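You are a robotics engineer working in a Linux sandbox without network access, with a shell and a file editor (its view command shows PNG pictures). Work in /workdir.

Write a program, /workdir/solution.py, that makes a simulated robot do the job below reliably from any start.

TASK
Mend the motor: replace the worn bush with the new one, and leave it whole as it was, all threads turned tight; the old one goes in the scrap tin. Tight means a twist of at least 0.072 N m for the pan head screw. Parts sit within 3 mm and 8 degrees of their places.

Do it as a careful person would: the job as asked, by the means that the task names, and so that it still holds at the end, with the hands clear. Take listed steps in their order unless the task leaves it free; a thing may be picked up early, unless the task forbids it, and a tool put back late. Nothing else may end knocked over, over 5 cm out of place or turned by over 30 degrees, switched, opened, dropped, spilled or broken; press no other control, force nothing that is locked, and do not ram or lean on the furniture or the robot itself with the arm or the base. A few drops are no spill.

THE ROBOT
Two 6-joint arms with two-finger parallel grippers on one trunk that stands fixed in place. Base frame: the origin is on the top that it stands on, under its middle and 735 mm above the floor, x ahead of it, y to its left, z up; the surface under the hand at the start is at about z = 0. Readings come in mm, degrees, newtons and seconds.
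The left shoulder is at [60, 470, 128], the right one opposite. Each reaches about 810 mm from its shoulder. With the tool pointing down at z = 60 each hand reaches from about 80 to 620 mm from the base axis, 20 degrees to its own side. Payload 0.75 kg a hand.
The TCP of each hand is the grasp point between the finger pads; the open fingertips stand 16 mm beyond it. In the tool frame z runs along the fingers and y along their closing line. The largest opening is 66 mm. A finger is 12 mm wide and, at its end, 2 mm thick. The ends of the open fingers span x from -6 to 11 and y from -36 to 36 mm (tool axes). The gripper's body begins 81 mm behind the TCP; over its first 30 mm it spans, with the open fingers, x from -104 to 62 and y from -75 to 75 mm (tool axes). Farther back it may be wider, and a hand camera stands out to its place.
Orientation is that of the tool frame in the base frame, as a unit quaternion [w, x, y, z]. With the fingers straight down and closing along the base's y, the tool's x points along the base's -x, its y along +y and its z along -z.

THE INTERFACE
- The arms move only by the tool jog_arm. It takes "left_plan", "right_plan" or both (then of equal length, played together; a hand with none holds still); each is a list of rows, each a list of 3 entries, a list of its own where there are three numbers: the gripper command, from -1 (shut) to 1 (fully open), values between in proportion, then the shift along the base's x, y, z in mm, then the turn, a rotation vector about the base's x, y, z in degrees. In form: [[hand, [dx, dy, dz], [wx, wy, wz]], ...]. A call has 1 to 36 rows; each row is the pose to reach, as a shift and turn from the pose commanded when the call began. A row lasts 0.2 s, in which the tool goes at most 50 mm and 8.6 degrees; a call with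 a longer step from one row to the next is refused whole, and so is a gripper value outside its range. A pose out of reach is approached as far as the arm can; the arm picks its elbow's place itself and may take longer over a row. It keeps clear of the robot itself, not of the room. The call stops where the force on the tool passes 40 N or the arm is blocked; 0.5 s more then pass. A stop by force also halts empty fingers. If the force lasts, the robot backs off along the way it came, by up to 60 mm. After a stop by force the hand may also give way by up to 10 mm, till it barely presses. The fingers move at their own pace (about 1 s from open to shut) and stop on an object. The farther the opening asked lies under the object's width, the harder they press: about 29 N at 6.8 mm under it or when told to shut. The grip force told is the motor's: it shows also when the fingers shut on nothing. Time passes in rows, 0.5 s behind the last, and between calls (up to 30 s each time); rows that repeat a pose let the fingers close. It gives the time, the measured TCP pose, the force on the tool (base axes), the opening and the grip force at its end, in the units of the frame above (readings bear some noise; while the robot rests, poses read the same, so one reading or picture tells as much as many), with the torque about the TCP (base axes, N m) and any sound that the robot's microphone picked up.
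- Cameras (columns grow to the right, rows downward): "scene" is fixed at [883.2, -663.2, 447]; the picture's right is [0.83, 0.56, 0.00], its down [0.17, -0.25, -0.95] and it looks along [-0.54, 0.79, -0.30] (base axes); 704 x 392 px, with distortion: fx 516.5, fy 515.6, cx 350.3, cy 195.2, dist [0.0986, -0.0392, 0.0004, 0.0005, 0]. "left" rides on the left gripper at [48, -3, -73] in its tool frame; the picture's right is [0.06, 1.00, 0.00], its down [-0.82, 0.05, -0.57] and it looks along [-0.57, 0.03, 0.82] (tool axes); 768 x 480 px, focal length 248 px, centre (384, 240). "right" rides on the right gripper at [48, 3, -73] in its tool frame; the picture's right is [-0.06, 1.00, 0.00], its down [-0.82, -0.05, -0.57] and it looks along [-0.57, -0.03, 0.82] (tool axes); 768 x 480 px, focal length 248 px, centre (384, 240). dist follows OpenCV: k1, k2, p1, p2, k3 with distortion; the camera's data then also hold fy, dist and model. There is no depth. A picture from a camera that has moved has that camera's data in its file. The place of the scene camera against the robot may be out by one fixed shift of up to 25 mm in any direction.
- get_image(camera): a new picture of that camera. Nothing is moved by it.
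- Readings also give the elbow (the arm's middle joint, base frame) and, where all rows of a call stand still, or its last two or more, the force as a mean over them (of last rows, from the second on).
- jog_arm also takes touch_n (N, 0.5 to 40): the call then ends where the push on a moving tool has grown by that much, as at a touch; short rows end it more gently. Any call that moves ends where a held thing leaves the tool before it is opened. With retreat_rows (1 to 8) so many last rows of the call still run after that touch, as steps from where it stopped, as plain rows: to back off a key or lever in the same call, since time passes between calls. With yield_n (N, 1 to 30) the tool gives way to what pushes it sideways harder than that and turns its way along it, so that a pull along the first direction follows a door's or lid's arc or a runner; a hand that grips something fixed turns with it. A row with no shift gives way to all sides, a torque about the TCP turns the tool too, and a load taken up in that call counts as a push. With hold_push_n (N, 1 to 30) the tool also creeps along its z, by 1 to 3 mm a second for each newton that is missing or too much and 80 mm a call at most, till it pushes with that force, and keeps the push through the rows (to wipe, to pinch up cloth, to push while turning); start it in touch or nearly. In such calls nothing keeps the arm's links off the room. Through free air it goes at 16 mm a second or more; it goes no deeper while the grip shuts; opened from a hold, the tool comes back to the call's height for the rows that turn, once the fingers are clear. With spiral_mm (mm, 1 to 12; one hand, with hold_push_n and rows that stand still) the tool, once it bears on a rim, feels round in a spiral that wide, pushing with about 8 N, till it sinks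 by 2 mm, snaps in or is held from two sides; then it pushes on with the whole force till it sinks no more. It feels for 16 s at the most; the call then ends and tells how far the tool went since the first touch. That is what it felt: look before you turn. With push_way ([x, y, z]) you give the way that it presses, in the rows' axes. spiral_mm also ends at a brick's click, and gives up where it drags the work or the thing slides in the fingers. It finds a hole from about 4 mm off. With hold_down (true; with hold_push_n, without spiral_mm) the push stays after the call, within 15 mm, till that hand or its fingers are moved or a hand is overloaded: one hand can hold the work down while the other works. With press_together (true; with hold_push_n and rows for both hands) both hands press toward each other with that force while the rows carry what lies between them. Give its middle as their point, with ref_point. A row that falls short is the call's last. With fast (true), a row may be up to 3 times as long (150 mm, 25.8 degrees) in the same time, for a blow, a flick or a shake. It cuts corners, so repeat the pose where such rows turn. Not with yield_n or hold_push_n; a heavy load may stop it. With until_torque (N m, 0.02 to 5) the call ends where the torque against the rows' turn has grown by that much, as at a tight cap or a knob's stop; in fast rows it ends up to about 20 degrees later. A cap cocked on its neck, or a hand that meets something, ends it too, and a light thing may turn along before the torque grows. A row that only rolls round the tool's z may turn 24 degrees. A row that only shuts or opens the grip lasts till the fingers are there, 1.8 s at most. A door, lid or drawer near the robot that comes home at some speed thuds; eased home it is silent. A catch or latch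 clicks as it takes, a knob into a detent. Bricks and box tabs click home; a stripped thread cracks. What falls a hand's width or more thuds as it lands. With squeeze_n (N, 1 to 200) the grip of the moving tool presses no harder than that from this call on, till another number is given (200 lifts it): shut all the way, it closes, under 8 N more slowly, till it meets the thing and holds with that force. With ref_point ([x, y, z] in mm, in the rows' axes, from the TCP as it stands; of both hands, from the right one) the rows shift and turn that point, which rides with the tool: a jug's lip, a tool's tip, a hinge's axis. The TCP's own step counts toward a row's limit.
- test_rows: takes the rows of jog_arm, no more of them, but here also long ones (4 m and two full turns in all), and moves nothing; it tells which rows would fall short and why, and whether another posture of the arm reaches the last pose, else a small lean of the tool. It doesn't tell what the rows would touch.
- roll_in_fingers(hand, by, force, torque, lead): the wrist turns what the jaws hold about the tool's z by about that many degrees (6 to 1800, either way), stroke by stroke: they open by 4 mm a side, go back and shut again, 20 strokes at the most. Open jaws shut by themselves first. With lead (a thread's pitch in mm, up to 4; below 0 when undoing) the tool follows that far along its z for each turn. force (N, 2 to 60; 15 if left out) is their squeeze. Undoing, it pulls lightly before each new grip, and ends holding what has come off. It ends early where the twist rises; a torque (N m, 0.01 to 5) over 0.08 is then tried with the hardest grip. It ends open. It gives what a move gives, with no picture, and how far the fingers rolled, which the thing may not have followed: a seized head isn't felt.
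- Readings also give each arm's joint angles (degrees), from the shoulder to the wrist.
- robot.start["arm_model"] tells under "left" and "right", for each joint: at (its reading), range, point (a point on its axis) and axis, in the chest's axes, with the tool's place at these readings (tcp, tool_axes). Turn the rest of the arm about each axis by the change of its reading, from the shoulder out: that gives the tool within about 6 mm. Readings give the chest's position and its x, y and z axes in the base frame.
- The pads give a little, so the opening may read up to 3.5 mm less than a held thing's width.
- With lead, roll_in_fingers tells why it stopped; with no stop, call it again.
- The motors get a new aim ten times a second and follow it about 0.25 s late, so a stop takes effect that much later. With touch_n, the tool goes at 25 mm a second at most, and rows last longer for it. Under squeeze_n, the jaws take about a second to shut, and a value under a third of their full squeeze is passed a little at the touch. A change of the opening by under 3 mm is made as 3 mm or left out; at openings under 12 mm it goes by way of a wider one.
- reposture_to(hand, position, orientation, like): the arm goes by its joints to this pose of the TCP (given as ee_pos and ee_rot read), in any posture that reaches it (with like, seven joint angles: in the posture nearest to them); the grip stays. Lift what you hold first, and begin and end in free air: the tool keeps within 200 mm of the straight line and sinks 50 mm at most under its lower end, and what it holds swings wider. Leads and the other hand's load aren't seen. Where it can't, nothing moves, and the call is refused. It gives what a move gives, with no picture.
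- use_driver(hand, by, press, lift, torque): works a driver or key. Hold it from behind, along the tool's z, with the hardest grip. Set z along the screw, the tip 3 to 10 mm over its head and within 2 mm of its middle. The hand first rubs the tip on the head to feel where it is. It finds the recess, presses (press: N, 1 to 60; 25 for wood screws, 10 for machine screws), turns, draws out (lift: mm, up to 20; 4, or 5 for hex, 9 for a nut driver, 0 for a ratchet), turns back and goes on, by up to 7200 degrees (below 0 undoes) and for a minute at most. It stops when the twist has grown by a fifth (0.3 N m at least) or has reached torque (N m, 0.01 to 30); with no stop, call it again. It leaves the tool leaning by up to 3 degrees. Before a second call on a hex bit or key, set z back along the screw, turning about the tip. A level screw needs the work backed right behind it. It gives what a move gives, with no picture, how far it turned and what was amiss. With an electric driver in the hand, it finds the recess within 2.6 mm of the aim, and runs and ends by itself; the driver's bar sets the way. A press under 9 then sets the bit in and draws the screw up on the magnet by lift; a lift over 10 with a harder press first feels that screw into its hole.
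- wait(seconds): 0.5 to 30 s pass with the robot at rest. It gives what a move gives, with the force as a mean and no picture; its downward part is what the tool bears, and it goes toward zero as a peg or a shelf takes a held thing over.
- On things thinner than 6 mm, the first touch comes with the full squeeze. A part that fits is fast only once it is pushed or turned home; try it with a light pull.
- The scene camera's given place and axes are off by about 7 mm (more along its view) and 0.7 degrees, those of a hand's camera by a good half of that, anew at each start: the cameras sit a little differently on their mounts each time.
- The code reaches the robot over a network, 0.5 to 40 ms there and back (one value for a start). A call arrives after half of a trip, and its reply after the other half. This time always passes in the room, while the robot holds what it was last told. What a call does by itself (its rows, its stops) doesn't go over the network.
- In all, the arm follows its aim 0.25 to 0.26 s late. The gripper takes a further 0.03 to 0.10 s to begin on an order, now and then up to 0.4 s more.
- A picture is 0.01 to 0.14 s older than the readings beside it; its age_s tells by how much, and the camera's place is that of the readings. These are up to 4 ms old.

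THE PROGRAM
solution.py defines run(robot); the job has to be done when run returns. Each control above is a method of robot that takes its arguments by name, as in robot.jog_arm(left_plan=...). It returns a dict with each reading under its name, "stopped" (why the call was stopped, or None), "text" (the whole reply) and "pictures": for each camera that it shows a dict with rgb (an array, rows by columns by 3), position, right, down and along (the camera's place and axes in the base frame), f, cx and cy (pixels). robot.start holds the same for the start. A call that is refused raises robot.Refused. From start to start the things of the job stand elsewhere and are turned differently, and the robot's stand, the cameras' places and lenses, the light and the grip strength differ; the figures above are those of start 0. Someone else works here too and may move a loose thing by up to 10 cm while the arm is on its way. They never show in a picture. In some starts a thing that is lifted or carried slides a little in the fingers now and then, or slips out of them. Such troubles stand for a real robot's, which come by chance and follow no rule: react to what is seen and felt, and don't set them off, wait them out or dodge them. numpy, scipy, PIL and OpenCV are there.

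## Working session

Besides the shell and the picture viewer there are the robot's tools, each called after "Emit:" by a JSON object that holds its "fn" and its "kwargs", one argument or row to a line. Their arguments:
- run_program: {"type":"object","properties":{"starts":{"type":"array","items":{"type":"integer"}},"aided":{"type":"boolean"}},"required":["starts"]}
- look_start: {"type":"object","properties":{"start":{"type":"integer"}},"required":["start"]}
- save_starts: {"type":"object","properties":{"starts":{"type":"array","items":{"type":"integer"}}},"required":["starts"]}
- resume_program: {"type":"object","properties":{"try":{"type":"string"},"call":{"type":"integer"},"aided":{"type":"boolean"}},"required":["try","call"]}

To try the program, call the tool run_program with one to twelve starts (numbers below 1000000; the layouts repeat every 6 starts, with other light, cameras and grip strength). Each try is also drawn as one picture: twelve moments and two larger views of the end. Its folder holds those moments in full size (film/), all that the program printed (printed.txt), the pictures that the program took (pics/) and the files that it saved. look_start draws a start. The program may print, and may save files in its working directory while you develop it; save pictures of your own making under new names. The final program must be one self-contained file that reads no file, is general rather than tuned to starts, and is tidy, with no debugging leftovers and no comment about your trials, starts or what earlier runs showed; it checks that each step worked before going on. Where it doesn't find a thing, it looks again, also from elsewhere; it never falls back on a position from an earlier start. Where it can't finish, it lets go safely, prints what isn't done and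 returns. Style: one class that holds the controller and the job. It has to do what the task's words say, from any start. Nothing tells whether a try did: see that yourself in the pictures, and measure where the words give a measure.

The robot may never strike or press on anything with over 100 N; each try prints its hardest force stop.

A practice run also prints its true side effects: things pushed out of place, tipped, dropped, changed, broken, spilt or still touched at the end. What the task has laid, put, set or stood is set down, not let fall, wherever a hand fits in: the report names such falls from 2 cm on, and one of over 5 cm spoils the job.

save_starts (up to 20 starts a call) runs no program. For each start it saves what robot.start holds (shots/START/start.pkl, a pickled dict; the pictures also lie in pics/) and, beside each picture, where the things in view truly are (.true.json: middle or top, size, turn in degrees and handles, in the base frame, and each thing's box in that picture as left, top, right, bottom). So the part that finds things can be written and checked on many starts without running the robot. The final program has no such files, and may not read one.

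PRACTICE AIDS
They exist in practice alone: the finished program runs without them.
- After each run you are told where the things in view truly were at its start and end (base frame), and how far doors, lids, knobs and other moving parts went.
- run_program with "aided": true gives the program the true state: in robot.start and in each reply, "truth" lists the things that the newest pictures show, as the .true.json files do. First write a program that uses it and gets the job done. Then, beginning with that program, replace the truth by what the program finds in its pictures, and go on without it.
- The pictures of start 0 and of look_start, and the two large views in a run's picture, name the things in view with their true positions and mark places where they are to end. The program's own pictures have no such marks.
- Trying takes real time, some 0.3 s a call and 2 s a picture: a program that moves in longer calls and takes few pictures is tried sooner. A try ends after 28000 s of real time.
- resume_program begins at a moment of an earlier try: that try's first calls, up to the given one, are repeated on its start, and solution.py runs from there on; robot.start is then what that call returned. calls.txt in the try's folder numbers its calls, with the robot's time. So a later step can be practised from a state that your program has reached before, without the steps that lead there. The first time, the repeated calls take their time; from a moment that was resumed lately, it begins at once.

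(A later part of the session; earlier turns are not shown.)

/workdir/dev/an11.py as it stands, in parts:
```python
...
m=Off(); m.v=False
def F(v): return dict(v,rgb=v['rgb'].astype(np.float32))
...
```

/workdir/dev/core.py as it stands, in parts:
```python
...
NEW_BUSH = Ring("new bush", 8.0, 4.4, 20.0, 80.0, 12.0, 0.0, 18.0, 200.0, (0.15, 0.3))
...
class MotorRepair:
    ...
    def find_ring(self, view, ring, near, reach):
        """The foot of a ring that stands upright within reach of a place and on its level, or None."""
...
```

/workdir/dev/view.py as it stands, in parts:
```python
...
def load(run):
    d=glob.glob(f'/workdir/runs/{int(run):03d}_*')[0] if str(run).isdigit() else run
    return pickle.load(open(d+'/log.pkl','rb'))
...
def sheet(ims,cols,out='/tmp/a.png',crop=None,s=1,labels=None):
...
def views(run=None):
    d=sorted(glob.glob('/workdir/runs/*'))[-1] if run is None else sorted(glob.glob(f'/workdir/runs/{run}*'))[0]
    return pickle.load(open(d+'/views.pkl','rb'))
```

```bash
cd /workdir && sed -n 800,1160p dev/core.py
```

```text
            self.set_gap(hand, 2 * ring.radius + 15)
            self.sight_shaft(hand, ring.lean)
            held = self.take_ring(hand, ring, self.on_shaft(ring.seat))
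            if held:
                self.glide(hand, self.on_shaft(SHAFT_Z + 8), None, held.foot, step=6, free=False)
                if self.holds(hand, 2 * ring.radius):
                    break
                self.log("LOST on shaft", ring.name)
                self.let_go(hand, 2 * ring.radius)
        else:
            raise Unfinished(f"the {ring.name} does not come off the shaft")
        self.places[ring] = place
        self.set_down(hand, held, place, SHAFT_Z + 14)
        self.places[ring] = self.locate(hand, ring, place)

    def stir(self, hand, place, axes, point, radius):
        """Carries a point of the tool once round a place and back to it."""
        circle = place + polar(radius, np.arange(0, 361, 45))
        return self.follow(hand, [(way, axes) for way in [*circle, place]], point, free=False)

    def press_down(self, hand, place, axes, point, limit, radii):
        """Lowers a point of the tool toward a place, stirring while it stays above a height. Tells whether it got below."""
        self.glide(hand, place, axes, point, step=2.5, free=False)
        for radius in radii:
            self.log("pressing", radius, self.pose(hand, point)[0] - np.r_[place[:2], limit], self.reading[hand + "_ft_force"], self.gap(hand))
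            if self.pose(hand, point)[0][2] < limit:
                return True
            self.stir(hand, place - UP, axes, point, radius)
        return self.pose(hand, point)[0][2] < limit

    def has_slid(self, view, held):
        expected, axis = view["tcp"] + view["tool"] @ held.foot, view["tool"] @ held.axis
        foot, seen_axis, share = self.fit_ring(view, held.ring, expected, [2, 2, 0.01, 3, 3], axis)
        top = held.ring.height * (seen_axis - axis) + foot - expected
        self.log("in hand", held.ring.name, foot - expected, top, np.degrees(seen_axis - axis), share)
        return np.linalg.norm(top) > 2.0

    def slide_on(self, hand, held):
        """Threads a held ring on the shaft and lowers it to its seat; tells whether it went on."""
        ring, axes = held.ring, self.upright(hand, held.axis, self.motor[:3])
        bore = held.foot + ring.lead * held.axis
        view = self.look(hand)
        self.sight_posts(view)
        if self.has_slid(view, held):
            return False
        self.glide(hand, self.on_shaft(SHAFT_Z + 4), axes, bore, step=5, free=False)
        self.settle(hand, self.on_shaft(SHAFT_Z + 3), axes, bore, within=0.5, height=1.5, tries=10)
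        if not self.press_down(hand, self.on_shaft(SHAFT_Z - 8), axes, bore, SHAFT_Z - 5, (0.8, 1.2, 1.6, 2.0)):
            return False
        self.glide(hand, self.on_shaft(ring.seat + 10), axes, held.foot, step=6, free=False)
        if not self.press_down(hand, self.on_shaft(ring.seat - 3), axes, held.foot, ring.seat + 1.8, (0.6, 1.0, 1.4)):
            return False
        self.let_go(hand, 2 * ring.radius)
        return True

    def put_on(self, hand, ring):
        """Takes a ring from the board and seats it on the shaft."""
        for _ in range(5):
            held = self.pick_up(hand, ring)
            if not self.carry(hand, held, self.on_shaft(SHAFT_Z + 14), SHAFT_Z + 14):
                continue
            if self.slide_on(hand, held):
                view = self.sight_shaft(hand, ring.lean)
                foot, _, share = self.fit_ring(view, ring, self.on_shaft(ring.seat), [0.3, 0.3, 4, 0.01, 0.01])
                self.log("SEATED", ring.name, foot - self.on_shaft(ring.seat), share)
                return
            self.log("AGAIN", ring.name)
            self.set_down(hand, held, self.places[ring], SHAFT_Z + 14)
        raise Unfinished(f"the {ring.name} does not go on the shaft")

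    # ---------------------------------------------------------------- cap

    def cap_in_hand(self, hand, view, cap):
        """Corrects the place and axes of the held cap's top in the tool's frame by its vents."""
        top, axes = view["tcp"] + view["tool"] @ cap.top, view["tool"] @ cap.axes
        found = self.find_cap(view, top[2], top)
        if found is None:
            self.log("cap in hand not seen")
            return cap
        seen = found[1] @ about_z(90 * round(wrap(bearing(axes[:, 0]) - bearing(found[1][:, 0])) / 90))
        self.log("cap in hand", found[0] - top, turn_of(seen @ axes.T), len(found[2]))
        return Cap(view["tool"].T @ (found[0] - view["tcp"]), view["tool"].T @ seen)

    def grip_cap(self, hand, top, yaw):
        place = top + 10 * UP
        axes = about_z(-180 - CAP_ROLL) @ self.attitude(hand, place, CAP_LEAN, 180.0)
        if not self.grasp(hand, place, axes, BOSS_WIDTH - 1.5, 200):
            self.log("CAP MISSED", self.gap(hand))
            self.let_go(hand, BOSS_WIDTH)
            return None
        view = self.look(hand)
        return self.cap_in_hand(hand, view, Cap(self.in_tool(hand, top), view["tool"].T @ about_z(yaw)))

    def take_cap_off(self, hand, place):
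        """Lifts the cap off with its loose screws hanging in it and stands it on the board."""
        for _ in range(4):
            self.set_gap(hand, BOSS_WIDTH + 15)
            self.go_over(hand, self.on_shaft(SHAFT_Z + 20), CAP_LEAN, CAP_ROLL)
            self.sight_cap(hand)
            cap = self.grip_cap(hand, self.motor[:3], self.motor[3])
            if cap is None:
                continue
            top, axes = self.pose(hand, cap.top)
            before = self.reading[hand + "_ft_force"]
            self.glide(hand, top + 16 * UP, axes, cap.top, step=3, free=False)
            self.log("cap lift", self.pose(hand, cap.top)[0] - top, before, self.reading[hand + "_ft_force"])
            self.look(hand)
            if self.pose(hand, cap.top)[0][2] > top[2] + 11:
                break
            self.glide(hand, top - UP, axes, cap.top, step=3, free=False)
            self.let_go(hand, BOSS_WIDTH)
            for angle in SCREW_ANGLES:
                self.turn_screw(hand, angle, -1, 500, THREAD_LENGTH - 1)
        else:
            raise Unfinished("the cap does not come off")
        return self.park_cap(hand, cap, place + CAP_HEIGHT * UP)

    def park_cap(self, hand, cap, top):
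        """Lifts the held cap off the shaft and stands it on the board. Gives the place and the turn of its top."""
        self.glide(hand, self.on_shaft(CAP_CLEAR_Z), about_z(self.motor[3]) @ cap.axes.T, cap.top, step=10, free=False)
        yaw = self.motor[3] + bearing(top - self.shoulder[hand]) - bearing(self.motor[:3] - self.shoulder[hand])
        axes = about_z(yaw) @ cap.axes.T
        self.glide(hand, np.r_[top[:2], CAP_CLEAR_Z], axes, cap.top, step=18)
        self.glide(hand, top + 12 * UP, axes, cap.top, step=15)
        if not self.holds(hand, BOSS_WIDTH - 1.5):
            raise Unfinished("the cap slipped out of the fingers")
        self.glide(hand, top - 2.5 * UP, axes, cap.top, step=2.5, free=False)
        self.let_go(hand, BOSS_WIDTH + 2)
        return np.r_[top, yaw]

    def screw_heads(self, view, feet, axis):
        """How far each screw's head is seen from where it is expected, and whether it was seen at all."""
        offsets, shares = [], []
        for foot in feet:
            fits = [self.fit_ring(view, SCREW_HEAD, foot + start, [1.5, 1.5, 0.01, 0.01, 0.01], axis)
                    for start in np.r_[[[0, 0, 0]], polar(1.3, [0, 120, 240])]]
            seen, _, share = max(fits, key=lambda fit: fit[2])
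            offsets.append(seen - foot)
            shares.append(share)
        self.log("heads", np.array(offsets)[:, :2].round(1).tolist(), np.array(shares))
        return np.array(offsets), np.array(shares) > 0.7

    def screw_pattern(self, view, cap):
        """The middle and axes of the pattern in which the screws hang in the cap's wide holes, in the tool's frame."""
        top, axes = view["tcp"] + view["tool"] @ cap.top, view["tool"] @ cap.axes
        holes = polar(SCREW_CIRCLE, SCREW_ANGLES)
        offsets, seen = self.screw_heads(view, top + holes @ axes.T, axes[:, 2])
        offsets = offsets @ axes * seen[:, None] * [1, 1, 0]

        def misses(values):
            return np.linalg.norm(offsets - np.r_[values[:2], 0] - np.radians(values[2]) * np.cross(UP, holes), axis=1) * seen

        values = least_squares(lambda v: np.r_[misses(v) ** 2, 0.05 * v], np.zeros(3)).x
        self.log("pattern", values, misses(values))
        return Cap(cap.top + cap.axes @ np.r_[values[:2], 0], cap.axes @ about_z(values[2]))

    def watch_cap(self, hand):
        """Brings a hand's camera level with the cap, where it sees all four screws against the room, and looks."""
        side = self.motor[3] + 90 * np.sign(self.shoulder[hand][1])
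        axes = about_z(side + 210) @ turn([0, -80, 0]) @ DOWN
        camera = self.motor[:3] + polar(135, side, 15)
        self.set_gap(hand, 4)
        self.glide(hand, camera - 70 * axes[:, 2] + 30 * UP, axes, CAMERA_AT[hand], step=20)
        self.glide(hand, camera, axes, CAMERA_AT[hand], step=10)
        self.settle(hand, camera, axes, CAMERA_AT[hand], within=2.0, height=1.5, tries=8)
        return self.look(hand)

    def dip_cap(self, hand, pattern):
        """Lowers the cap by the smallest taps of the shoulder till its screws reach into the posts.
        While their tips are still clear, the wrist keeps them over the holes."""
        rest, eagerness = self.aim[hand].copy(), 0.5
        for _ in range(30):
            top, axes = self.pose(hand, pattern.top)
            self.log("tap", eagerness, top - self.motor[:3], wrap(bearing(axes @ pattern.axes[:, 0]) - self.motor[3]))
            if top[2] < CAP_Z + SCREW_REACH - 2.9:
                return
            joints = self.joints[hand]
            if top[2] > CAP_Z + SCREW_REACH + 0.5:
                position, _, jacobian = self.forward(hand, joints + self.errors[hand][:6])
                lever = jacobian[:3, 3:] + np.radians(np.cross(jacobian[3:, 3:].T, top - position)).T
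                miss = np.r_[self.motor[:2] - top[:2], wrap(self.motor[3] - bearing(axes @ pattern.axes[:, 0]))]
                rest[3:] += 0.4 * np.linalg.solve(np.r_[lever[:2], jacobian[5:, 3:]], miss)
            rest[1] = joints[1] + (self.band(hand, joints) + self.band_shift[hand]).mean(0)[1]
            self.send(hand, [np.r_[rest[0], self.height_tap(hand, -eagerness), rest[2:]], rest.copy()])
            sunk = top[2] - self.pose(hand, pattern.top)[0][2]
            eagerness += 0.5 * (int(sunk < 0.5) - int(sunk > 1.8))

    def head_heights(self, hand, cap, empty):
        """How high each screw stands over the held cap: seen from the side, by what it hides of an empty view."""
        view = self.look(empty["hand"])
        now, room = (cv2.GaussianBlur(np.log(each["rgb"] + 25), (0, 0), 0.7) for each in (view, empty))
        now -= np.median((now - room)[np.abs(room.mean(2) - 4.9) < 0.5], axis=0)
        darkest, brightest = cv2.erode(room, None), cv2.dilate(room, None)
        top, axes = self.pose(hand, cap.top)
        levels, heights = np.arange(0, 11, 0.25), []
        for hole in top + polar(SCREW_CIRCLE, SCREW_ANGLES) @ (axes @ cap.axes).T:
            across = unit(np.cross(UP, hole - view["at"]))
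            cut = hole + np.arange(-4, 4.1, 0.25)[:, None] * across + levels[:, None, None] * UP
            seen, behind = colours(now, project(view, cut)), project(empty, cut - view["at"] + empty["at"])
            change = np.maximum(seen - colours(brightest, behind), colours(darkest, behind) - seen).max(2)
            hidden = cv2.blur((change > 0.12).astype(np.float32), (9, 3)).max(1) > 0.6
            heights.append(np.max(levels * hidden))
        self.log("heights", np.array(heights), top - self.motor[:3])
        return np.array(heights)

    def enter_screws(self, hand, cap, empty):
        """Dips the cap till each screw is in its post, which a screw that stands proud is not. Gives the cap's
        place in the tool, or None."""
        for _ in range(3):
            view = self.look(hand)
            cap = self.cap_in_hand(hand, view, cap)
            pattern = self.screw_pattern(view, cap)
            axes = about_z(self.motor[3]) @ pattern.axes.T
            self.settle(hand, self.on_shaft(CAP_Z + 16), axes, pattern.top, within=0.9, height=2.0)
            hanging = self.head_heights(hand, cap, empty)
            self.dip_cap(hand, pattern)
            proud = self.head_heights(hand, cap, empty) - np.minimum(hanging, np.sort(hanging)[1] + 0.5)
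            if np.abs(proud).max() < 1.7:
                return cap
            self.send(hand, [np.r_[self.aim[hand][0], self.height_tap(hand, 7), self.aim[hand][2:]]])
        return None

    def put_cap_on(self, hand, helper, parked):
        """Takes the cap from the board and seats it on the motor, with each screw in its post."""
        for _ in range(5):
            self.sight_shaft(hand, CAP_LEAN, CAP_ROLL)
            self.set_gap(hand, BOSS_WIDTH + 15)
            self.go_over(hand, parked[:3] + 65 * UP, CAP_LEAN, CAP_ROLL)
            found = self.find_cap(self.look(hand), parked[2])
            if found is None:
                continue
            parked = np.r_[found[0][:2], parked[2], parked[3] + wrap(bearing(found[1][:, 0]) - parked[3], 90)]
            cap = self.grip_cap(hand, parked[:3], parked[3])
            if cap is None:
                continue
            axes = about_z(self.motor[3]) @ cap.axes.T
            self.glide(hand, np.r_[parked[:2], CAP_CLEAR_Z], None, cap.top, step=15)
            self.glide(hand, self.on_shaft(CAP_CLEAR_Z), axes, cap.top, step=18)
            if not self.holds(hand, BOSS_WIDTH - 1.5):
                raise Unfinished("the cap slipped out of the fingers")
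            empty = self.watch_cap(helper)
            self.glide(hand, self.on_shaft(CAP_Z + 21), axes, cap.top, step=8, free=False)
            entered = self.enter_screws(hand, cap, empty)
            self.glide(helper, self.pose(helper)[0] + polar(80, bearing(empty["at"] - self.motor[:3]), 40))
            if entered:
                break
            parked = self.park_cap(hand, cap, parked[:3])
        else:
            raise Unfinished("the cap's screws could not be brought into their posts")
        axes = about_z(self.motor[3]) @ entered.axes.T
        if not self.press_down(hand, self.on_shaft(CAP_Z - 3), axes, entered.top, CAP_Z + 1.2, (0.6, 1.0, 1.4)):
            raise Unfinished("the cap does not go home")
        self.let_go(hand, BOSS_WIDTH)

    # ---------------------------------------------------------------- survey

    def withdraw(self, hand):
        """Takes a hand up and out to its own side."""
        self.rise(hand, SAFE_Z)
        self.travel(hand, np.array([400.0, 330.0 * np.sign(self.shoulder[hand][1]), 230.0]), 0.0, 0.0)

    def find_motor(self):
        for x, y in LOOKOUTS:
            self.travel("right", np.array([x, y, SAFE_Z]), 8.0, 0.0)
            found = self.find_cap(self.look("right"), CAP_Z)
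            self.log("lookout", x, y, None if found is None else (found[0], len(found[2])))
            if found is not None and len(found[2]) >= 20:
                return np.r_[found[0][:2], CAP_Z, bearing(found[1][:, 0])]
        raise Unfinished("the motor was not found")

    def learn_arm(self, hand, motor):
        """Calibrates an arm from its fingertips over the bare board and from views of the cap."""
        side = np.sign(self.shoulder[hand][1])
        for dx, dy, z in ((-40, 200, 90), (-20, 240, 70), (-60, 170, 70), (0, 200, 110), (-50, 260, 60), (-30, 180, 130)):
            place = np.r_[motor[:2] + [dx, side * (dy - 20 * (side + 1))], z]
            self.travel(hand, np.r_[place[:2], max(z, self.pose(hand)[0][2])], 0.0, 0.0)
            self.travel(hand, place, 0.0, 0.0)
            view = self.look(hand)
            corners = self.find_fingertips(view)
            self.log("fingertips", hand, corners is not None)
            if corners is not None:
                break
        else:
            raise Unfinished(f"the {hand} camera does not make out the fingertips")
        fingertips, sightings = [(view, corners)], []
        self.calibrate(hand, fingertips, sightings, motor)
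        self.rise(hand, SAFE_Z, step=25.0)
        back = unit((self.shoulder[hand] - motor[:3]) * [1, 1, 0])
        for short, height, lean, roll in CAP_VIEWS[hand]:
            self.travel(hand, motor[:3] + short * back + height * UP, lean, roll)
            view = self.look(hand)
            found = self.find_cap(view, CAP_Z, motor[:3])
            self.log("  vents", None if found is None else len(found[2]))
            if found is not None:
                sightings.append((view, found[2], found[3]))
                motor = self.calibrate(hand, fingertips, sightings, motor)
        if len(sightings) < 4:
            raise Unfinished(f"the {hand} camera does not make out the cap")
        return motor

    def find_tin(self, view):
        """The middle of the red tin's floor, or None."""
        steps = np.arange(-220, 221, 2.0)
        grid = np.r_[view["tcp"][:2], TIN_RIM_Z] + np.stack(np.meshgrid(steps, steps, [0.0]), -1)[:, :, 0]
        pixels = project(view, grid)
        red, green, blue = np.moveaxis(np.log(colours(view["rgb"], pixels) + 25), -1, 0)
        inside = (np.abs(pixels - view["centre"]) < view["centre"]).all(-1)
        mask = cv2.morphologyEx((inside & (red - green > 0.4) & (red - green > 2.5 * (green - blue))).astype(np.uint8),
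                                cv2.MORPH_OPEN, np.ones((3, 3)))
        for outline in sorted(cv2.findContours(mask, cv2.RETR_EXTERNAL, cv2.CHAIN_APPROX_SIMPLE)[0], key=cv2.contourArea)[::-1]:
            middle, sides, _ = cv2.minAreaRect(outline)
            self.log("tin?", grid[0, 0, :2] + 2 * np.array(middle), 2 * np.sort(sides), 4 * cv2.contourArea(outline))
            if np.abs(2 * np.sort(sides) - TIN_SIZE).max() < 16 and 4 * cv2.contourArea(outline) > 0.75 * np.prod(TIN_SIZE):
                return np.r_[grid[0, 0, :2] + 2 * np.array(middle), TIN_FLOOR_Z]
            break
        return None

    def survey(self):
        """Calibrates both arms on the motor, and swings them about their bases till they agree on its place."""
        for hand in HANDS:
            self.fix_aim(hand)
        self.withdraw("left")
        right = self.learn_arm("right", self.find_motor())
        self.withdraw("right")
        left = self.learn_arm("left", right)
        self.withdraw("left")
        arms = {"left": left[:3] - self.shoulder["left"], "right": right[:3] - self.shoulder["right"]}
        swings = np.degrees(np.linalg.solve(np.c_[np.cross(UP, arms["left"]), np.cross(arms["right"], UP)][:2], (right - left)[:2]))
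        for hand, swing in zip(HANDS, swings):
            self.errors[hand][0] += swing * self.chain[hand]["axes"][0, 2]
        self.motor = np.r_[self.shoulder["right"] + about_z(swings[1]) @ arms["right"], right[3] + swings[1]]
        self.log("SURVEY", swings, self.motor)

    def beside_motor(self, dx, dy, z=BOARD_Z):
        return np.r_[self.motor[:2] + [dx, dy], z]

    def locate_tin(self, hand):
        for dx, dy in ((-30, 300), (-30, 220), (-30, 380), (60, 300)):
            self.go_over(hand, self.beside_motor(dx, dy, SAFE_Z), 0.0)
            tin = self.find_tin(self.look(hand))
            if tin is not None:
                return tin
        raise Unfinished("the scrap tin was not found")

    def scrap(self, hand, ring):
        tin = self.locate_tin(hand)
        held = self.pick_up(hand, ring)
        self.carry(hand, held, tin + 40 * UP, 60.0)
        self.find_tin(self.look(hand))
        self.set_down(hand, held, tin, 56.0)
        del self.places[ring]
        self.set_gap(hand, FULL_GAP)
        self.go_over(hand, tin + 70 * UP, ring.lean)
        self.find_ring(self.look(hand), ring, tin, 20)

    def fetch(self, hand, ring, place):
        held = self.pick_up(hand, ring)
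        self.set_down(hand, held, place, 50.0)
        self.places[ring] = self.locate(hand, ring, place)
```

```bash
cd /workdir && cat dev/devtools.py dev/full.py dev/exp27.py dev/exp26.py; cat L; cat dev/view.py dev/an11.py dev/an19.py dev/an20.py dev/an21.py
```

```text
import pickle, time, traceback, glob
np.set_printoptions(precision=2, suppress=True, linewidth=220)
class Counted:
    def __init__(s, r): s.r=r; s.n=0; s.start=r.start; s.Refused=r.Refused; s.truth=None; s.f=None
    def __getattr__(s, k):
        f=getattr(s.r,k)
        def g(**kw):
            o=f(**kw); s.n+=1
            if o.get('truth'): s.truth=o['truth']
            return o
        return g
class Dev(MotorRepair):
    def __init__(s, robot, resume=None):
        s.lf=open('log.txt','w'); s.views=[]; s.rec=[]; s.t0=time.time(); s.verbose=False
        r=Counted(robot)
        if resume:
            st=pickle.load(open(resume,'rb')); r.n=st.pop('n'); s.__dict__.update(st); s.robot=r; s.places={q:st.get('places',{})[q.name] for q in (SLINGER,FELT,RETAINER,WORN_BUSH,NEW_BUSH) if q.name in st.get('places',{})}
        else: super().__init__(r)
    def log(s,*a):
        if not s.verbose and isinstance(a[0],str) and a[0].startswith('  '): return
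        print(f'[{s.robot.n} {s.reading["t"]:.0f}s]',*[round(float(x),2) if isinstance(x,(float,np.floating)) else x for x in a],file=s.lf,flush=True)
    def send(s,hand,aims,gaps=None,**o):
        q0=s.joints[hand].copy(); a0=s.aim[hand].copy(); ok=super().send(hand,aims,gaps,**o); r=s.reading
        s.rec.append(dict(hand=hand,q0=q0,a0=a0,aims=np.array(aims),q=s.joints[hand].copy(),F=r[hand+'_ft_force'],M=r[hand+'_moment'],t=r['t'],ok=ok,n=s.robot.n,gap=s.gap(hand))); return ok
    def look(s,hand):
        v=super().look(hand); v['id']=len(s.views)
        s.views.append(dict(v,rgb=v['rgb'].astype(np.uint8),n=s.robot.n,truth=s.robot.truth,motor=None if s.motor is None else s.motor.copy(),errors=s.errors[hand].copy())); s.log('view',v['id'],hand,'tip',v['tcp']+v['tool']@TIP,'gap',v['gap']); return v
    def tr(s,*names):
        T=s.robot.truth
        if isinstance(T,dict): T=T.get('things',T)
        return [(t['name'][-8:],t.get('centre'),t.get('yaw'),t.get('tilt')) for t in (T or []) if any(n in t['name'] for n in names) and 'centre' in t]
    def screw_heads_(s,view,feet,axis):
        s.log('true heads',[(t['centre'],t['tilt']) for t in s.robot.truth or [] if ('head' in t['name'] or 'cap' in t['name']) and 'centre' in t]); return super().screw_heads(view,feet,axis)
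    def st(s,h,tag=''):
        o=s.reading; p,R=s.pose(h)
        s.log(tag,'tip',p,'z',R[:,2],'q',s.joints[h],'F',o[h+'_ft_force'],'M',o[h+'_moment'],'gap',o[h+'_finger_gap'],o[h+'_gripper_force'],o['stopped'] or '')
    def extra(s):
        return ' | '.join(l for l in s.reading['text'].split('\n') if not l.startswith(('left_','right_','t:','chest')))
    def checkpoint(s,name):
        st={k:v for k,v in s.__dict__.items() if k not in('robot','lf','views','t0','verbose','rec')}; st['n']=s.robot.n
        st['reading']={k:v for k,v in s.reading.items() if k!='pictures'}
        st={k:({kk.name:vv for kk,vv in v.items()} if k=='places' else v) for k,v in st.items()}
        pickle.dump(st,open(f'ck_{name}.pkl','wb')); s.log('CHECKPOINT',name,'call',s.robot.n)
    def guarded(s,f):
        try: f()
        except Exception: s.log(traceback.format_exc())
        s.log('real',time.time()-s.t0); pickle.dump(s.views,open('views.pkl','wb')); pickle.dump((s.rec,s.chain),open('rec.pkl','wb'))
def heads(s):
    T=[t for t in s.robot.truth or [] if 'centre' in t]
    cap=[t for t in T if 'end cap' in t['name']]; H=[t for t in T if 'head' in t['name']]
    out=[]
    for a in SCREW_ANGLES:
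        h=[t for t in H if abs(wrap(bearing(np.array(t['centre'])-[430,-50,0])-a))<30]
        out.append((h[0]['centre'][2],h[0]['tilt']) if h else None)
    return [(t['centre'],t['tilt']) for t in cap],out
class D2(Dev):
    offs=[]
    def head_heights(s,hand,cap,empty):
        h=super().head_heights(hand,cap,empty); s.views[-1].update(cap=s.pose(hand,cap.top)[0],capaxes=s.pose(hand)[1]@cap.axes,empty=empty['id'],heights=h); s.log('TRUE',heads(s)); return h
    def screw_pattern(s,view,cap):
        p=super().screw_pattern(view,cap)
        if s.offs:
            o=s.offs.pop(0); p=Cap(p.top+p.axes@np.array(o),p.axes); s.log('OFFSET',o)
        return p

RESUME=None
def run(robot):
    s=D2(robot,RESUME); s.guarded(lambda: go(s))
def T(s,*n):
    return [(t['name'][-8:],t['centre'],t['tilt']) for t in s.robot.truth or [] if any(k in t['name'] for k in n) and 'centre' in t]
def go(s):
    R,L='right','left'
    def undo(a): s.undo_screw(R,a)
    def capoff(): s.parked=s.take_cap_off(R,s.beside_motor(50,-230))
    def swap():
        s.withdraw(R); s.places[NEW_BUSH]=s.beside_motor(50,150); s.scrap(L,WORN_BUSH); s.fetch(L,NEW_BUSH,s.beside_motor(-95,95)); s.withdraw(L)
    def end(): s.rise(R,180); s.go_over(R,s.on_shaft(185),12,0); s.sight_cap(R); s.withdraw(R)
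    steps=[('cal',s.survey)]+[(f'u{a}',lambda a=a: undo(a)) for a in SCREW_ANGLES]+[('capoff',capoff)]
    steps+=[('off%d'%i,lambda r=r,p=p: s.take_off(R,r,s.beside_motor(*p))) for i,(r,p) in enumerate(((SLINGER,(-55,-150)),(RETAINER,(-45,-215)),(FELT,(-55,-280)),(WORN_BUSH,(-95,95))))]
    steps+=[('swap',swap)]+[('on%d'%i,lambda r=r: s.put_on(R,r)) for i,r in enumerate((NEW_BUSH,FELT,RETAINER,SLINGER))]
    steps+=[('capon',lambda: (s.put_cap_on(R,L,s.parked),s.withdraw(L)))]+[(f't{a}',lambda a=a: s.tighten_screw(R,a)) for a in SCREW_ANGLES]+[('end',end)]
    if not hasattr(s,'step'): s.step=0
    while s.step<len(steps):
        name,f=steps[s.step]; f(); s.step+=1; s.checkpoint(name)
        s.log('TRUTH',T(s,'head','cap','customer') if name[0] in 'cute' else T(s,'bush','felt','retainer','slinger','customer'))
def run(robot):
    s=Dev(robot,'/workdir/runs/041_start3/ck_on3.pkl'); s.guarded(lambda: go(s))
def T(s): return [(t['name'][-8:],t['centre'],t['tilt']) for t in s.robot.truth or [] if 'centre' in t and any(k in t['name'] for k in ('felt','retainer','slinger','new bush'))]
def measure(s):
    v=s.sight_shaft('right',18)
    s.log('FIT',[(r.name,round(s.fit_ring(v,r,s.on_shaft(r.seat),[0.3,0.3,4,0.01,0.01])[0][2]-r.seat,2)) for r in (RETAINER,SLINGER)],T(s))
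def go(s):
    h='right'; measure(s)
    s.set_gap(h,22.5)
    axes=s.attitude(h,s.on_shaft(112),10)
    s.glide(h,s.on_shaft(123),axes,PAD,step=10); s.settle(h,s.on_shaft(123),axes,PAD,within=0.6,height=3); s.st(h)
    s.glide(h,s.on_shaft(110),axes,PAD,step=3,free=False); s.st(h)
    a=s.aim[h].copy()
    for k in range(7):
        a=a.copy(); a[1]+=1.0; ok=s.send(h,[a,a,a]); s.st(h,'press %d'%k); s.log(s.extra()[-200:])
        if not ok or s.reading['right_ft_force'][2]>30: break
    s.hold_here(h); s.rise(h,150); measure(s)
def heads(s):
    T=[t for t in s.robot.truth or [] if 'centre' in t]
    cap=[t for t in T if 'end cap' in t['name']]; H=[t for t in T if 'head' in t['name']]
    out=[]
    for a in SCREW_ANGLES:
        h=[t for t in H if abs(wrap(bearing(np.array(t['centre'])-[430,-50,0])-a))<30]
        out.append((h[0]['centre'][2],h[0]['tilt']) if h else None)
    return [(t['centre'],t['tilt']) for t in cap],out
class D2(Dev):
    offs=[]
    def head_heights(s,hand,cap,empty):
        h=super().head_heights(hand,cap,empty); s.views[-1].update(cap=s.pose(hand,cap.top)[0],capaxes=s.pose(hand)[1]@cap.axes,empty=empty['id'],heights=h); s.log('TRUE',heads(s)); return h
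    def screw_pattern(s,view,cap):
        p=super().screw_pattern(view,cap)
        if s.offs:
            o=s.offs.pop(0); p=Cap(p.top+p.axes@np.array(o),p.axes); s.log('OFFSET',o)
        return p
def run(robot):
    s=D2(robot,'/workdir/runs/041_start%d/ck_on3.pkl'%(1 if robot.start['t']>1260 else 3)); s.offs=[(2.8,0,0),(0,-2.6,0),(-2.2,1.5,0),(0,2.4,0),(1.6,1.6,0)]; s.guarded(lambda: go(s))
def go(s):
    s.put_cap_on('right','left',s.parked); s.checkpoint('capon')
    s.withdraw('left'); s.look('right'); s.log('TRUE',heads(s)); s.st('left')
#!/bin/bash
cat $(ls -d /workdir/runs/* | tail -1)/log.txt | grep -v "] view" | cut -c1-${1:-330}
import pickle,sys,numpy as np,cv2,glob
def load(run):
    d=glob.glob(f'/workdir/runs/{int(run):03d}_*')[0] if str(run).isdigit() else run
    return pickle.load(open(d+'/log.pkl','rb'))
def pics(run,name=None): return [e for e in load(run) if e['tag']=='pic' and (name is None or e['name']==name)]
def sheet(ims,cols,out='/tmp/a.png',crop=None,s=1,labels=None):
    L=[]
    for i,im in enumerate(ims):
        if crop: im=im[crop[1]:crop[3],crop[0]:crop[2]]
        if s!=1: im=cv2.resize(im,None,fx=s,fy=s,interpolation=cv2.INTER_CUBIC if s>1 else cv2.INTER_AREA)
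        im=np.ascontiguousarray(im)
        cv2.putText(im,str(labels[i] if labels else i),(4,14),0,0.45,(0,255,0),1)
        L.append(im)
    h=max(i.shape[0] for i in L); w=max(i.shape[1] for i in L)
    W=np.zeros((h*((len(L)+cols-1)//cols),w*min(cols,len(L)),3),np.uint8)
    for i,im in enumerate(L): W[(i//cols)*h:(i//cols)*h+im.shape[0],(i%cols)*w:(i%cols)*w+im.shape[1]]=im
    cv2.imwrite(out,W[:,:,::-1])
def views(run=None):
    d=sorted(glob.glob('/workdir/runs/*'))[-1] if run is None else sorted(glob.glob(f'/workdir/runs/{run}*'))[0]
    return pickle.load(open(d+'/views.pkl','rb'))
import sys; sys.path.insert(0,'/workdir/dev')
from view import *
from core import *
np.set_printoptions(precision=2,suppress=True,linewidth=200)
class Off(MotorRepair):
    def __init__(s): pass
    def log(s,*a):
        if s.v or not a[0].startswith('  '): print(*[round(float(x),2) if isinstance(x,(float,np.floating)) else x for x in a])
m=Off(); m.v=False
def F(v): return dict(v,rgb=v['rgb'].astype(np.float32))
def draw(v,ring,foot,axis=UP,S=3,h=42):
    px,_=ring_outline(v,ring,foot,axis); c=np.clip(px.mean(0).round().astype(int),h,[768-h,480-h])
    im=cv2.resize(v['rgb'][c[1]-h:c[1]+h,c[0]-h:c[0]+h].astype(np.uint8),None,fx=S,fy=S,interpolation=cv2.INTER_CUBIC)
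    for p in px: cv2.circle(im,tuple(((p-c+h+.5)*S-.5).round().astype(int).tolist()),1,(0,255,0),-1)
    return im
if __name__=='__main__':
  V=views('027')
  for i in (0,1,4,6,10,12,16,18,22,24,25):
    m.motor=V[i]['motor'].copy(); print(i,end=' '); ok=m.sight_posts(F(V[i])); print('   ',ok,m.motor)
  for i,ring,p in ((5,SLINGER,(350,-190,12)),(11,RETAINER,(345,-250,12)),(17,FELT,(340,-310,12)),(23,WORN_BUSH,(345,70,12)),(0,SLINGER,(427,-48,110)),(6,RETAINER,(427,-48,80)),(12,FELT,(427,-48,100)),(18,WORN_BUSH,(427,-48,80)),(24,NEW_BUSH,(480,100,12))):
    m.find_ring(F(V[i]),ring,np.array(p,float),3 if p[2]>20 else 20)
import sys; sys.path.insert(0,'/workdir/dev')
from an11 import *
def tile(v,ref=None,S=6):
    ref=ref or v
    across=unit(np.cross(UP,ref['cap']-ref['at']))
    grid=ref['cap']+np.arange(-45,45,1/S)[:,None]*across+np.arange(16,-8,-1/S)[:,None,None]*UP
    return colours(v['rgb'],project(v,grid-ref['at']+v['at']))
if __name__=='__main__':
    ims=[];lab=[]
    for run in sys.argv[1:]:
        A=views(run); V=[v for v in A if 'heights' in v]
        ims.append(tile(A[V[1]['empty']],V[1])); lab.append(run+' empty')
        for v in V: ims.append(tile(v)); lab.append('%.1f %s'%(v['cap'][2]-115,v['heights']))
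    sheet(ims[:27],3,labels=lab)
import sys; sys.path.insert(0,'/workdir/dev')
from an11 import *
from collections import defaultdict
S=defaultdict(list)
for d in sorted(glob.glob('/workdir/runs/%s_*'%sys.argv[1])):
    st=pickle.load(open(d+'/ck_cal.pkl','rb')); m.__dict__.update(st)
    rec,chain=pickle.load(open(d+'/rec.pkl','rb'))
    ck={k:pickle.load(open(f,'rb'))['n'] for f in glob.glob(d+'/ck_*.pkl') for k in [f.split('ck_')[1][:-4]]}
    order=sorted(ck,key=ck.get)
    for r in rec:
        name=next((k for k in order if ck[k]>=r['n']),None)
        if not name or name[0] not in 'ut' or len(r['aims'])<6 or np.ptp(r['aims'][:,5])<20 or np.ptp(r['aims'][:,0])>0.01: continue
        def tip(q):
            p,a,_=m.forward('right',q+m.errors['right'][:6]); return p+a@TIP
        tapped=np.ptp(r['aims'][:,1])>0.01
        S[name].append((tip(r['q0'])[2]-115,tip(r['q'])[2]-115,tapped,6.9<r['gap']<10.5,r['ok'],tip(r['aims'][-1]-m.band('right',r['q']).mean(0))[2]-115,*(r['q']-r['aims'][-1]+m.band('right',r['q']).mean(0))[1:3],r['gap']))
for k,v in S.items():
    v=np.array(v); print(k,len(v),'held %.2f ok %.2f tapped %.2f'%(v[:,3].mean(),v[:,4].mean(),v[:,2].mean()),'z pct',np.percentile(v[:,1],[5,25,50,75,95]),'rest z',np.median(v[:,5]).round(1),'dq',np.median(v[:,6:8],0),'tap dz',np.percentile((v[:,1]-v[:,0])[v[:,2]>0],[10,50,90]) if v[:,2].any() else '','miss z',np.percentile(v[v[:,3]==0,1],[10,50,90]) if (v[:,3]==0).any() else '')
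import sys; sys.path.insert(0,'/workdir/dev')
from an11 import *
from collections import defaultdict
S=defaultdict(list)
R=(SLINGER,RETAINER,FELT,WORN_BUSH)
for d in sorted(glob.glob('/workdir/runs/%s_*'%sys.argv[1])):
    V=pickle.load(open(d+'/views.pkl','rb'))
    ck={k:pickle.load(open(f,'rb'))['n'] for f in glob.glob(d+'/ck_*.pkl') for k in [f.split('ck_')[1][:-4]]}
    first=[next(v for v in V if v['n']>ck[k]) for k in ('capoff','off0','off1','off2')]
    for i,v in enumerate(first):
        m.motor=v['motor'].copy(); m.log=lambda *a:None; m.sight_posts(F(v))
        for r,tag in ((R[i],'there'),(R[i-1],'gone'))[:2 if i else 1]:
            foot,_,share=m.fit_ring(F(v),r,m.on_shaft(r.seat),[0.3,0.3,4,0.01,0.01]); S[r.name+' '+tag].append((foot[2]-r.seat,share))
for k,v in S.items(): v=np.array(v); print(k,'z',v[:,0].round(1),'share',v[:,1])
```

```bash
cd /workdir && grep -v "] view" runs/051_start3/log.txt | cut -c1-260 | tail -22; for s in 33 39 41; do grep TRUTH runs/050_start$s/log.txt | sed -n '7,15p' | cut -c1-330 | sed -n '1p;3p;6,9p'; done; grep -h "tin?\|ring worn" runs/050_start3[3-6]/log.txt | cut -c1-160 | head -24
```

```text
[643 1228s] posts 3 [ 0.1   0.01 -0.01] [-0.04 -0.08 -0.04  0.07  0.08  0.  ]
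[643 1228s] FIT [('bush retainer', np.float64(2.18)), ('oil slinger', np.float64(1.5))] [(' slinger', [429.0, -50.0, 115.0], 0), ('retainer', [430.0, -50.0, 96.0], 0)]
[649 1235s] settled 4 [ 0.04  0.31  2.03 -0.22  0.48 -0.08]
[649 1235s]  tip [440.71 -44.98 121.52] z [ 0.12  0.13 -0.98] q [46.8  37.48 51.51  2.41 84.52  0.12] F [-2.4, -2.4, -1.9] M [0.04, 0.03, -0.04] gap 22.9 0.1 
[650 1237s]  tip [440.78 -42.15 113.18] z [ 0.12  0.14 -0.98] q [46.81 38.3  51.61  2.9  83.8   0.21] F [-0.8, -1.6, 5.3] M [-0.15, 0.03, -0.06] gap 22.9 0.3 
[651 1238s] press 0 tip [441.02 -42.09 112.94] z [ 0.12  0.14 -0.98] q [46.8  38.33 51.61  2.89 83.74  0.2 ] F [-1.8, -3.5, 13.2] M [-0.19, 0.07, 0.01] gap 22.9 0.4 
[651 1238s] right joints allow a turn about the tool's z of: [170.0, -170.0]
[652 1239s] press 1 tip [441.12 -41.88 112.87] z [ 0.12  0.14 -0.98] q [46.8  38.38 51.54  2.89 83.75  0.2 ] F [-5.2, -5.6, 17.7] M [-0.24, 0.12, 0.0] gap 22.9 0.1 
[652 1239s] right joints allow a turn about the tool's z of: [170.0, -170.0]
[653 1240s] press 2 tip [441.12 -42.09 111.95] z [ 0.11  0.13 -0.98] q [46.78 38.51 51.47  2.9  83.86  0.21] F [-7.7, -9.4, 24.3] M [-0.22, 0.05, -0.01] gap 22.9 0.2 
[653 1240s] right joints allow a turn about the tool's z of: [170.0, -170.0] | heard: snap
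[654 1241s] press 3 tip [441.06 -42.14 111.87] z [ 0.11  0.13 -0.98] q [46.78 38.55 51.4   2.91 83.94  0.21] F [-11.6, -12.9, 27.3] M [-0.28, -0.07, -0.05] gap 22.9 0.3 
[654 1241s] right joints allow a turn about the tool's z of: [170.0, -170.0]
[655 1242s] STOP stopped in row 3 (right hand): the force on the tool passed its limit at 40 N (the readings are from after the stop); the commanded pose is now the measured one
[656 1243s] press 4 tip [441.22 -42.16 111.89] z [ 0.11  0.14 -0.98] q [46.7  38.6  51.31  3.09 84.    0.18] F [0.5, 0.0, -0.1] M [0.03, 0.0, -0.01] gap 22.7 0.1 
[656 1243s] stops so far: 1, the hardest at 40 N
[661 1247s] posts 3 [ 0.16  0.14 -0.  ] [ 0.04 -0.09 -0.06  0.03  0.03  0.06]
[661 1247s] FIT [('bush retainer', np.float64(0.46)), ('oil slinger', np.float64(0.43))] [(' slinger', [429.0, -50.0, 114.0], 0), ('retainer', [430.0, -49.0, 95.0], 0)]
[661 1247s] real 23.59
[440 1012s] TRUTH [('new bush', [480.0, 100.0, 22.0], 0), (' slinger', [372.0, -199.0, 16.0], 0), ('retainer', [429.0, -50.0, 95.0], 0), ('er motor', [414.0, -50.0, 87.0], 0)]
[504 1087s] TRUTH [('new bush', [480.0, 100.0, 22.0], 0), ('elt ring', [368.0, -331.0, 16.0], 0), (' slinger', [372.0, -199.0, 16.0], 0), ('retainer', [378.0, -265.0, 27.0], 0), ('er motor', [414.0, -50.0, 87.0], 0)]
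[631 1234s] TRUTH [('new bush', [429.0, -50.0, 90.0], 0), ('elt ring', [368.0, -331.0, 16.0], 0), (' slinger', [372.0, -199.0, 16.0], 0), ('retainer', [378.0, -265.0, 27.0], 0), ('orn bush', [389.0, 250.0, 26.0], 0), ('er motor', [414.0, -50.0, 87.0], 0)]
[674 1282s] TRUTH [('new bush', [429.0, -50.0, 90.0], 0), ('elt ring', [429.0, -50.0, 104.0], 0), (' slinger', [372.0, -199.0, 16.0], 0), ('retainer', [378.0, -265.0, 27.0], 0), ('orn bush', [389.0, 250.0, 26.0], 0), ('er motor', [414.0, -50.0, 87.0], 0)]
[708 1325s] TRUTH [('new bush', [429.0, -50.0, 90.0], 0), ('elt ring', [429.0, -50.0, 104.0], 0), (' slinger', [372.0, -199.0, 16.0], 0), ('retainer', [429.0, -50.0, 96.0], 0), ('orn bush', [389.0, 250.0, 26.0], 0), ('er motor', [414.0, -50.0, 87.0], 0)]
[744 1365s] TRUTH [('new bush', [429.0, -50.0, 90.0], 0), ('elt ring', [429.0, -50.0, 104.0], 0), (' slinger', [429.0, -50.0, 115.0], 0), ('retainer', [429.0, -50.0, 96.0], 0), ('orn bush', [389.0, 250.0, 26.0], 0), ('er motor', [414.0, -50.0, 87.0], 0)]
[334 878s] TRUTH [('new bush', [480.0, 100.0, 22.0], 0), (' slinger', [372.0, -198.0, 16.0], 0), ('retainer', [430.0, -49.0, 95.0], 0), ('er motor', [415.0, -49.0, 87.0], 0)]
[395 950s] TRUTH [('new bush', [480.0, 100.0, 22.0], 0), ('elt ring', [370.0, -328.0, 16.0], 0), (' slinger', [372.0, -198.0, 16.0], 0), ('retainer', [378.0, -265.0, 27.0], 0), ('er motor', [415.0, -49.0, 87.0], 0)]
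[502 1076s] TRUTH [('new bush', [430.0, -49.0, 90.0], 0), ('elt ring', [370.0, -328.0, 16.0], 0), (' slinger', [372.0, -198.0, 16.0], 0), ('retainer', [378.0, -265.0, 27.0], 0), ('orn bush', [392.0, 251.0, 26.0], 0), ('er motor', [414.0, -49.0, 87.0], 0)]
[534 1116s] TRUTH [('new bush', [430.0, -49.0, 90.0], 0), ('elt ring', [430.0, -49.0, 104.0], 0), (' slinger', [372.0, -198.0, 16.0], 0), ('retainer', [378.0, -265.0, 27.0], 0), ('orn bush', [392.0, 251.0, 26.0], 0), ('er motor', [414.0, -49.0, 87.0], 0)]
[569 1156s] TRUTH [('new bush', [429.0, -50.0, 90.0], 0), ('elt ring', [430.0, -49.0, 104.0], 0), (' slinger', [372.0, -198.0, 16.0], 0), ('retainer', [430.0, -49.0, 96.0], 0), ('orn bush', [392.0, 251.0, 26.0], 0), ('er motor', [414.0, -49.0, 87.0], 0)]
[596 1190s] TRUTH [('new bush', [429.0, -50.0, 90.0], 0), ('elt ring', [430.0, -49.0, 104.0], 0), (' slinger', [430.0, -49.0, 115.0], 0), ('retainer', [430.0, -49.0, 96.0], 0), ('orn bush', [392.0, 251.0, 26.0], 0), ('er motor', [415.0, -49.0, 87.0], 0)]
[340 881s] TRUTH [('new bush', [480.0, 100.0, 22.0], 0), (' slinger', [374.0, -198.0, 16.0], 0), ('retainer', [428.0, -49.0, 95.0], 0), ('er motor', [413.0, -49.0, 87.0], 0)]
[399 954s] TRUTH [('new bush', [480.0, 100.0, 22.0], 0), ('elt ring', [374.0, -330.0, 16.0], 0), (' slinger', [374.0, -198.0, 16.0], 0), ('retainer', [383.0, -266.0, 27.0], 0), ('er motor', [413.0, -49.0, 87.0], 0)]
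[508 1082s] TRUTH [('new bush', [429.0, -49.0, 90.0], 0), ('elt ring', [374.0, -330.0, 16.0], 0), (' slinger', [374.0, -198.0, 16.0], 0), ('retainer', [383.0, -266.0, 27.0], 0), ('orn bush', [392.0, 249.0, 26.0], 0), ('er motor', [413.0, -49.0, 87.0], 0)]
[538 1118s] TRUTH [('new bush', [429.0, -49.0, 90.0], 0), ('elt ring', [428.0, -49.0, 104.0], 0), (' slinger', [374.0, -198.0, 16.0], 0), ('retainer', [383.0, -266.0, 27.0], 0), ('orn bush', [392.0, 249.0, 26.0], 0), ('er motor', [413.0, -49.0, 87.0], 0)]
[574 1162s] TRUTH [('new bush', [429.0, -49.0, 90.0], 0), ('elt ring', [428.0, -49.0, 104.0], 0), (' slinger', [374.0, -198.0, 16.0], 0), ('retainer', [429.0, -49.0, 96.0], 0), ('orn bush', [392.0, 249.0, 26.0], 0), ('er motor', [414.0, -49.0, 87.0], 0)]
[604 1199s] TRUTH [('new bush', [429.0, -49.0, 90.0], 0), ('elt ring', [428.0, -49.0, 104.0], 0), (' slinger', [429.0, -49.0, 115.0], 0), ('retainer', [429.0, -49.0, 96.0], 0), ('orn bush', [392.0, 249.0, 26.0], 0), ('er motor', [414.0, -49.0, 87.0], 0)]
[530 1118s] ring worn bush [345.2   46.98  12.  ] 0.61 0.85 [0.11 0.09] -0.75
[536 1127s] tin? [395.89 252.69] [ 90. 110.] 9444.0
[541 1132s] ring worn bush [345.58  46.13  12.  ] 0.63 1.0 [0.09 0.12] -0.89
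[551 1143s] tin? [400.42 263.8 ] [80. 86.] 4504.0
[559 1151s] ring worn bush [395.37 253.56  16.  ] 0.63 0.93 [0.16 0.17] -0.98
[456 1031s] ring worn bush [334.92  42.6   12.  ] 0.61 0.91 [0.11 0.08] -0.75
[462 1040s] tin? [388.67 249.11] [ 90. 108.] 9360.0
[467 1045s] ring worn bush [333.32  39.93  12.  ] 0.62 0.98 [0.11 0.09] -0.88
[482 1060s] tin? [392.61 259.85] [80. 86.] 4544.0
[490 1068s] ring worn bush [390.78 248.39  16.  ] 0.63 0.96 [0.15 0.11] -0.97
[419 981s] ring worn bush [332.35  46.    12.  ] 0.62 0.82 [0.09 0.09] -0.71
[425 990s] tin? [388.39 250.4 ] [ 88. 110.] 9540.0
[430 995s] ring worn bush [333.14  46.28  12.  ] 0.63 0.96 [0.14 0.13] -0.95
[444 1009s] tin? [390.46 272.2 ] [68. 88.] 3882.0
[452 1017s] ring worn bush [388.31 248.5   16.  ] 0.63 0.96 [0.23 0.15] -1.08
[423 988s] ring worn bush [334.21  45.37  12.  ] 0.61 0.84 [0.09 0.1 ] -0.72
[429 997s] tin? [390.37 251.25] [ 88. 108.] 9442.0
[434 1002s] ring worn bush [334.08  44.62  12.  ] 0.63 0.93 [0.1  0.09] -0.94
[444 1013s] tin? [393.72 272.76] [62. 82.] 3610.0
[452 1022s] ring worn bush [392.15 250.53  16.  ] 0.63 0.93 [0.23 0.09] -1.03
```

```bash
cd /workdir && cat > dev/an22.py <<'E'
import sys; sys.path.insert(0,'/workdir/dev')
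from an11 import *
import time
ims=[]
for d in sorted(glob.glob('/workdir/runs/050_*')):
    V=pickle.load(open(d+'/views.pkl','rb'))
    n=pickle.load(open(d+'/ck_off3.pkl','rb'))['n']
    L=[v for v in V if v['n']>n and v['hand']=='left']
    v=L[0]; m.places={}; out=[]
    m.log=lambda *a: out.append((np.round(a[2][:2]).tolist(),round(float(a[3]),2),round(float(a[4]),2),np.round(a[5],2).tolist()))
    t=time.time(); f=m.find_ring(F(v),NEW_BUSH,np.array([420,130,12.]),130)
    print(d[-2:],v['tcp'].round(),f is not None,out,round(time.time()-t,1))
    if len(ims)<4: ims+=[v['rgb'],L[3]['rgb']]
sheet(ims,2,s=0.75)
E
python3 dev/an22.py
```

```text
32 [404. 252. 211.] True [([340.0, 43.0], 0.63, 0.96, [0.11999999731779099, 0.18000000715255737])] 0.4
33 [409. 252. 213.] True [([346.0, 47.0], 0.63, 0.96, [0.10000000149011612, 0.18000000715255737])] 0.4
34 [400. 247. 213.] True [([333.0, 40.0], 0.63, 1.0, [0.10000000149011612, 0.12999999523162842])] 0.3
35 [396. 251. 209.] True [([332.0, 44.0], 0.63, 0.98, [0.11999999731779099, 0.07000000029802322])] 0.3
36 [398. 251. 211.] True [([335.0, 47.0], 0.63, 0.96, [0.10000000149011612, 0.07999999821186066])] 0.3
37 [402. 259. 213.] True [([337.0, 54.0], 0.62, 0.96, [0.10000000149011612, 0.17000000178813934])] 0.3
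38 [404. 252. 213.] True [([339.0, 43.0], 0.63, 0.98, [0.11999999731779099, 0.17000000178813934])] 0.3
39 [408. 254. 211.] True [([344.0, 49.0], 0.63, 0.96, [0.11999999731779099, 0.1599999964237213])] 0.4
40 [399. 246. 211.] True [([333.0, 41.0], 0.63, 0.96, [0.09000000357627869, 0.11999999731779099])] 0.3
41 [396. 251. 212.] True [([334.0, 46.0], 0.63, 0.96, [0.11999999731779099, 0.1599999964237213])] 0.4
42 [399. 249. 211.] True [([336.0, 45.0], 0.63, 0.96, [0.10000000149011612, 0.07999999821186066])] 0.3
43 [401. 256. 211.] True [([336.0, 53.0], 0.63, 0.98, [0.11999999731779099, 0.1599999964237213])] 0.3
```

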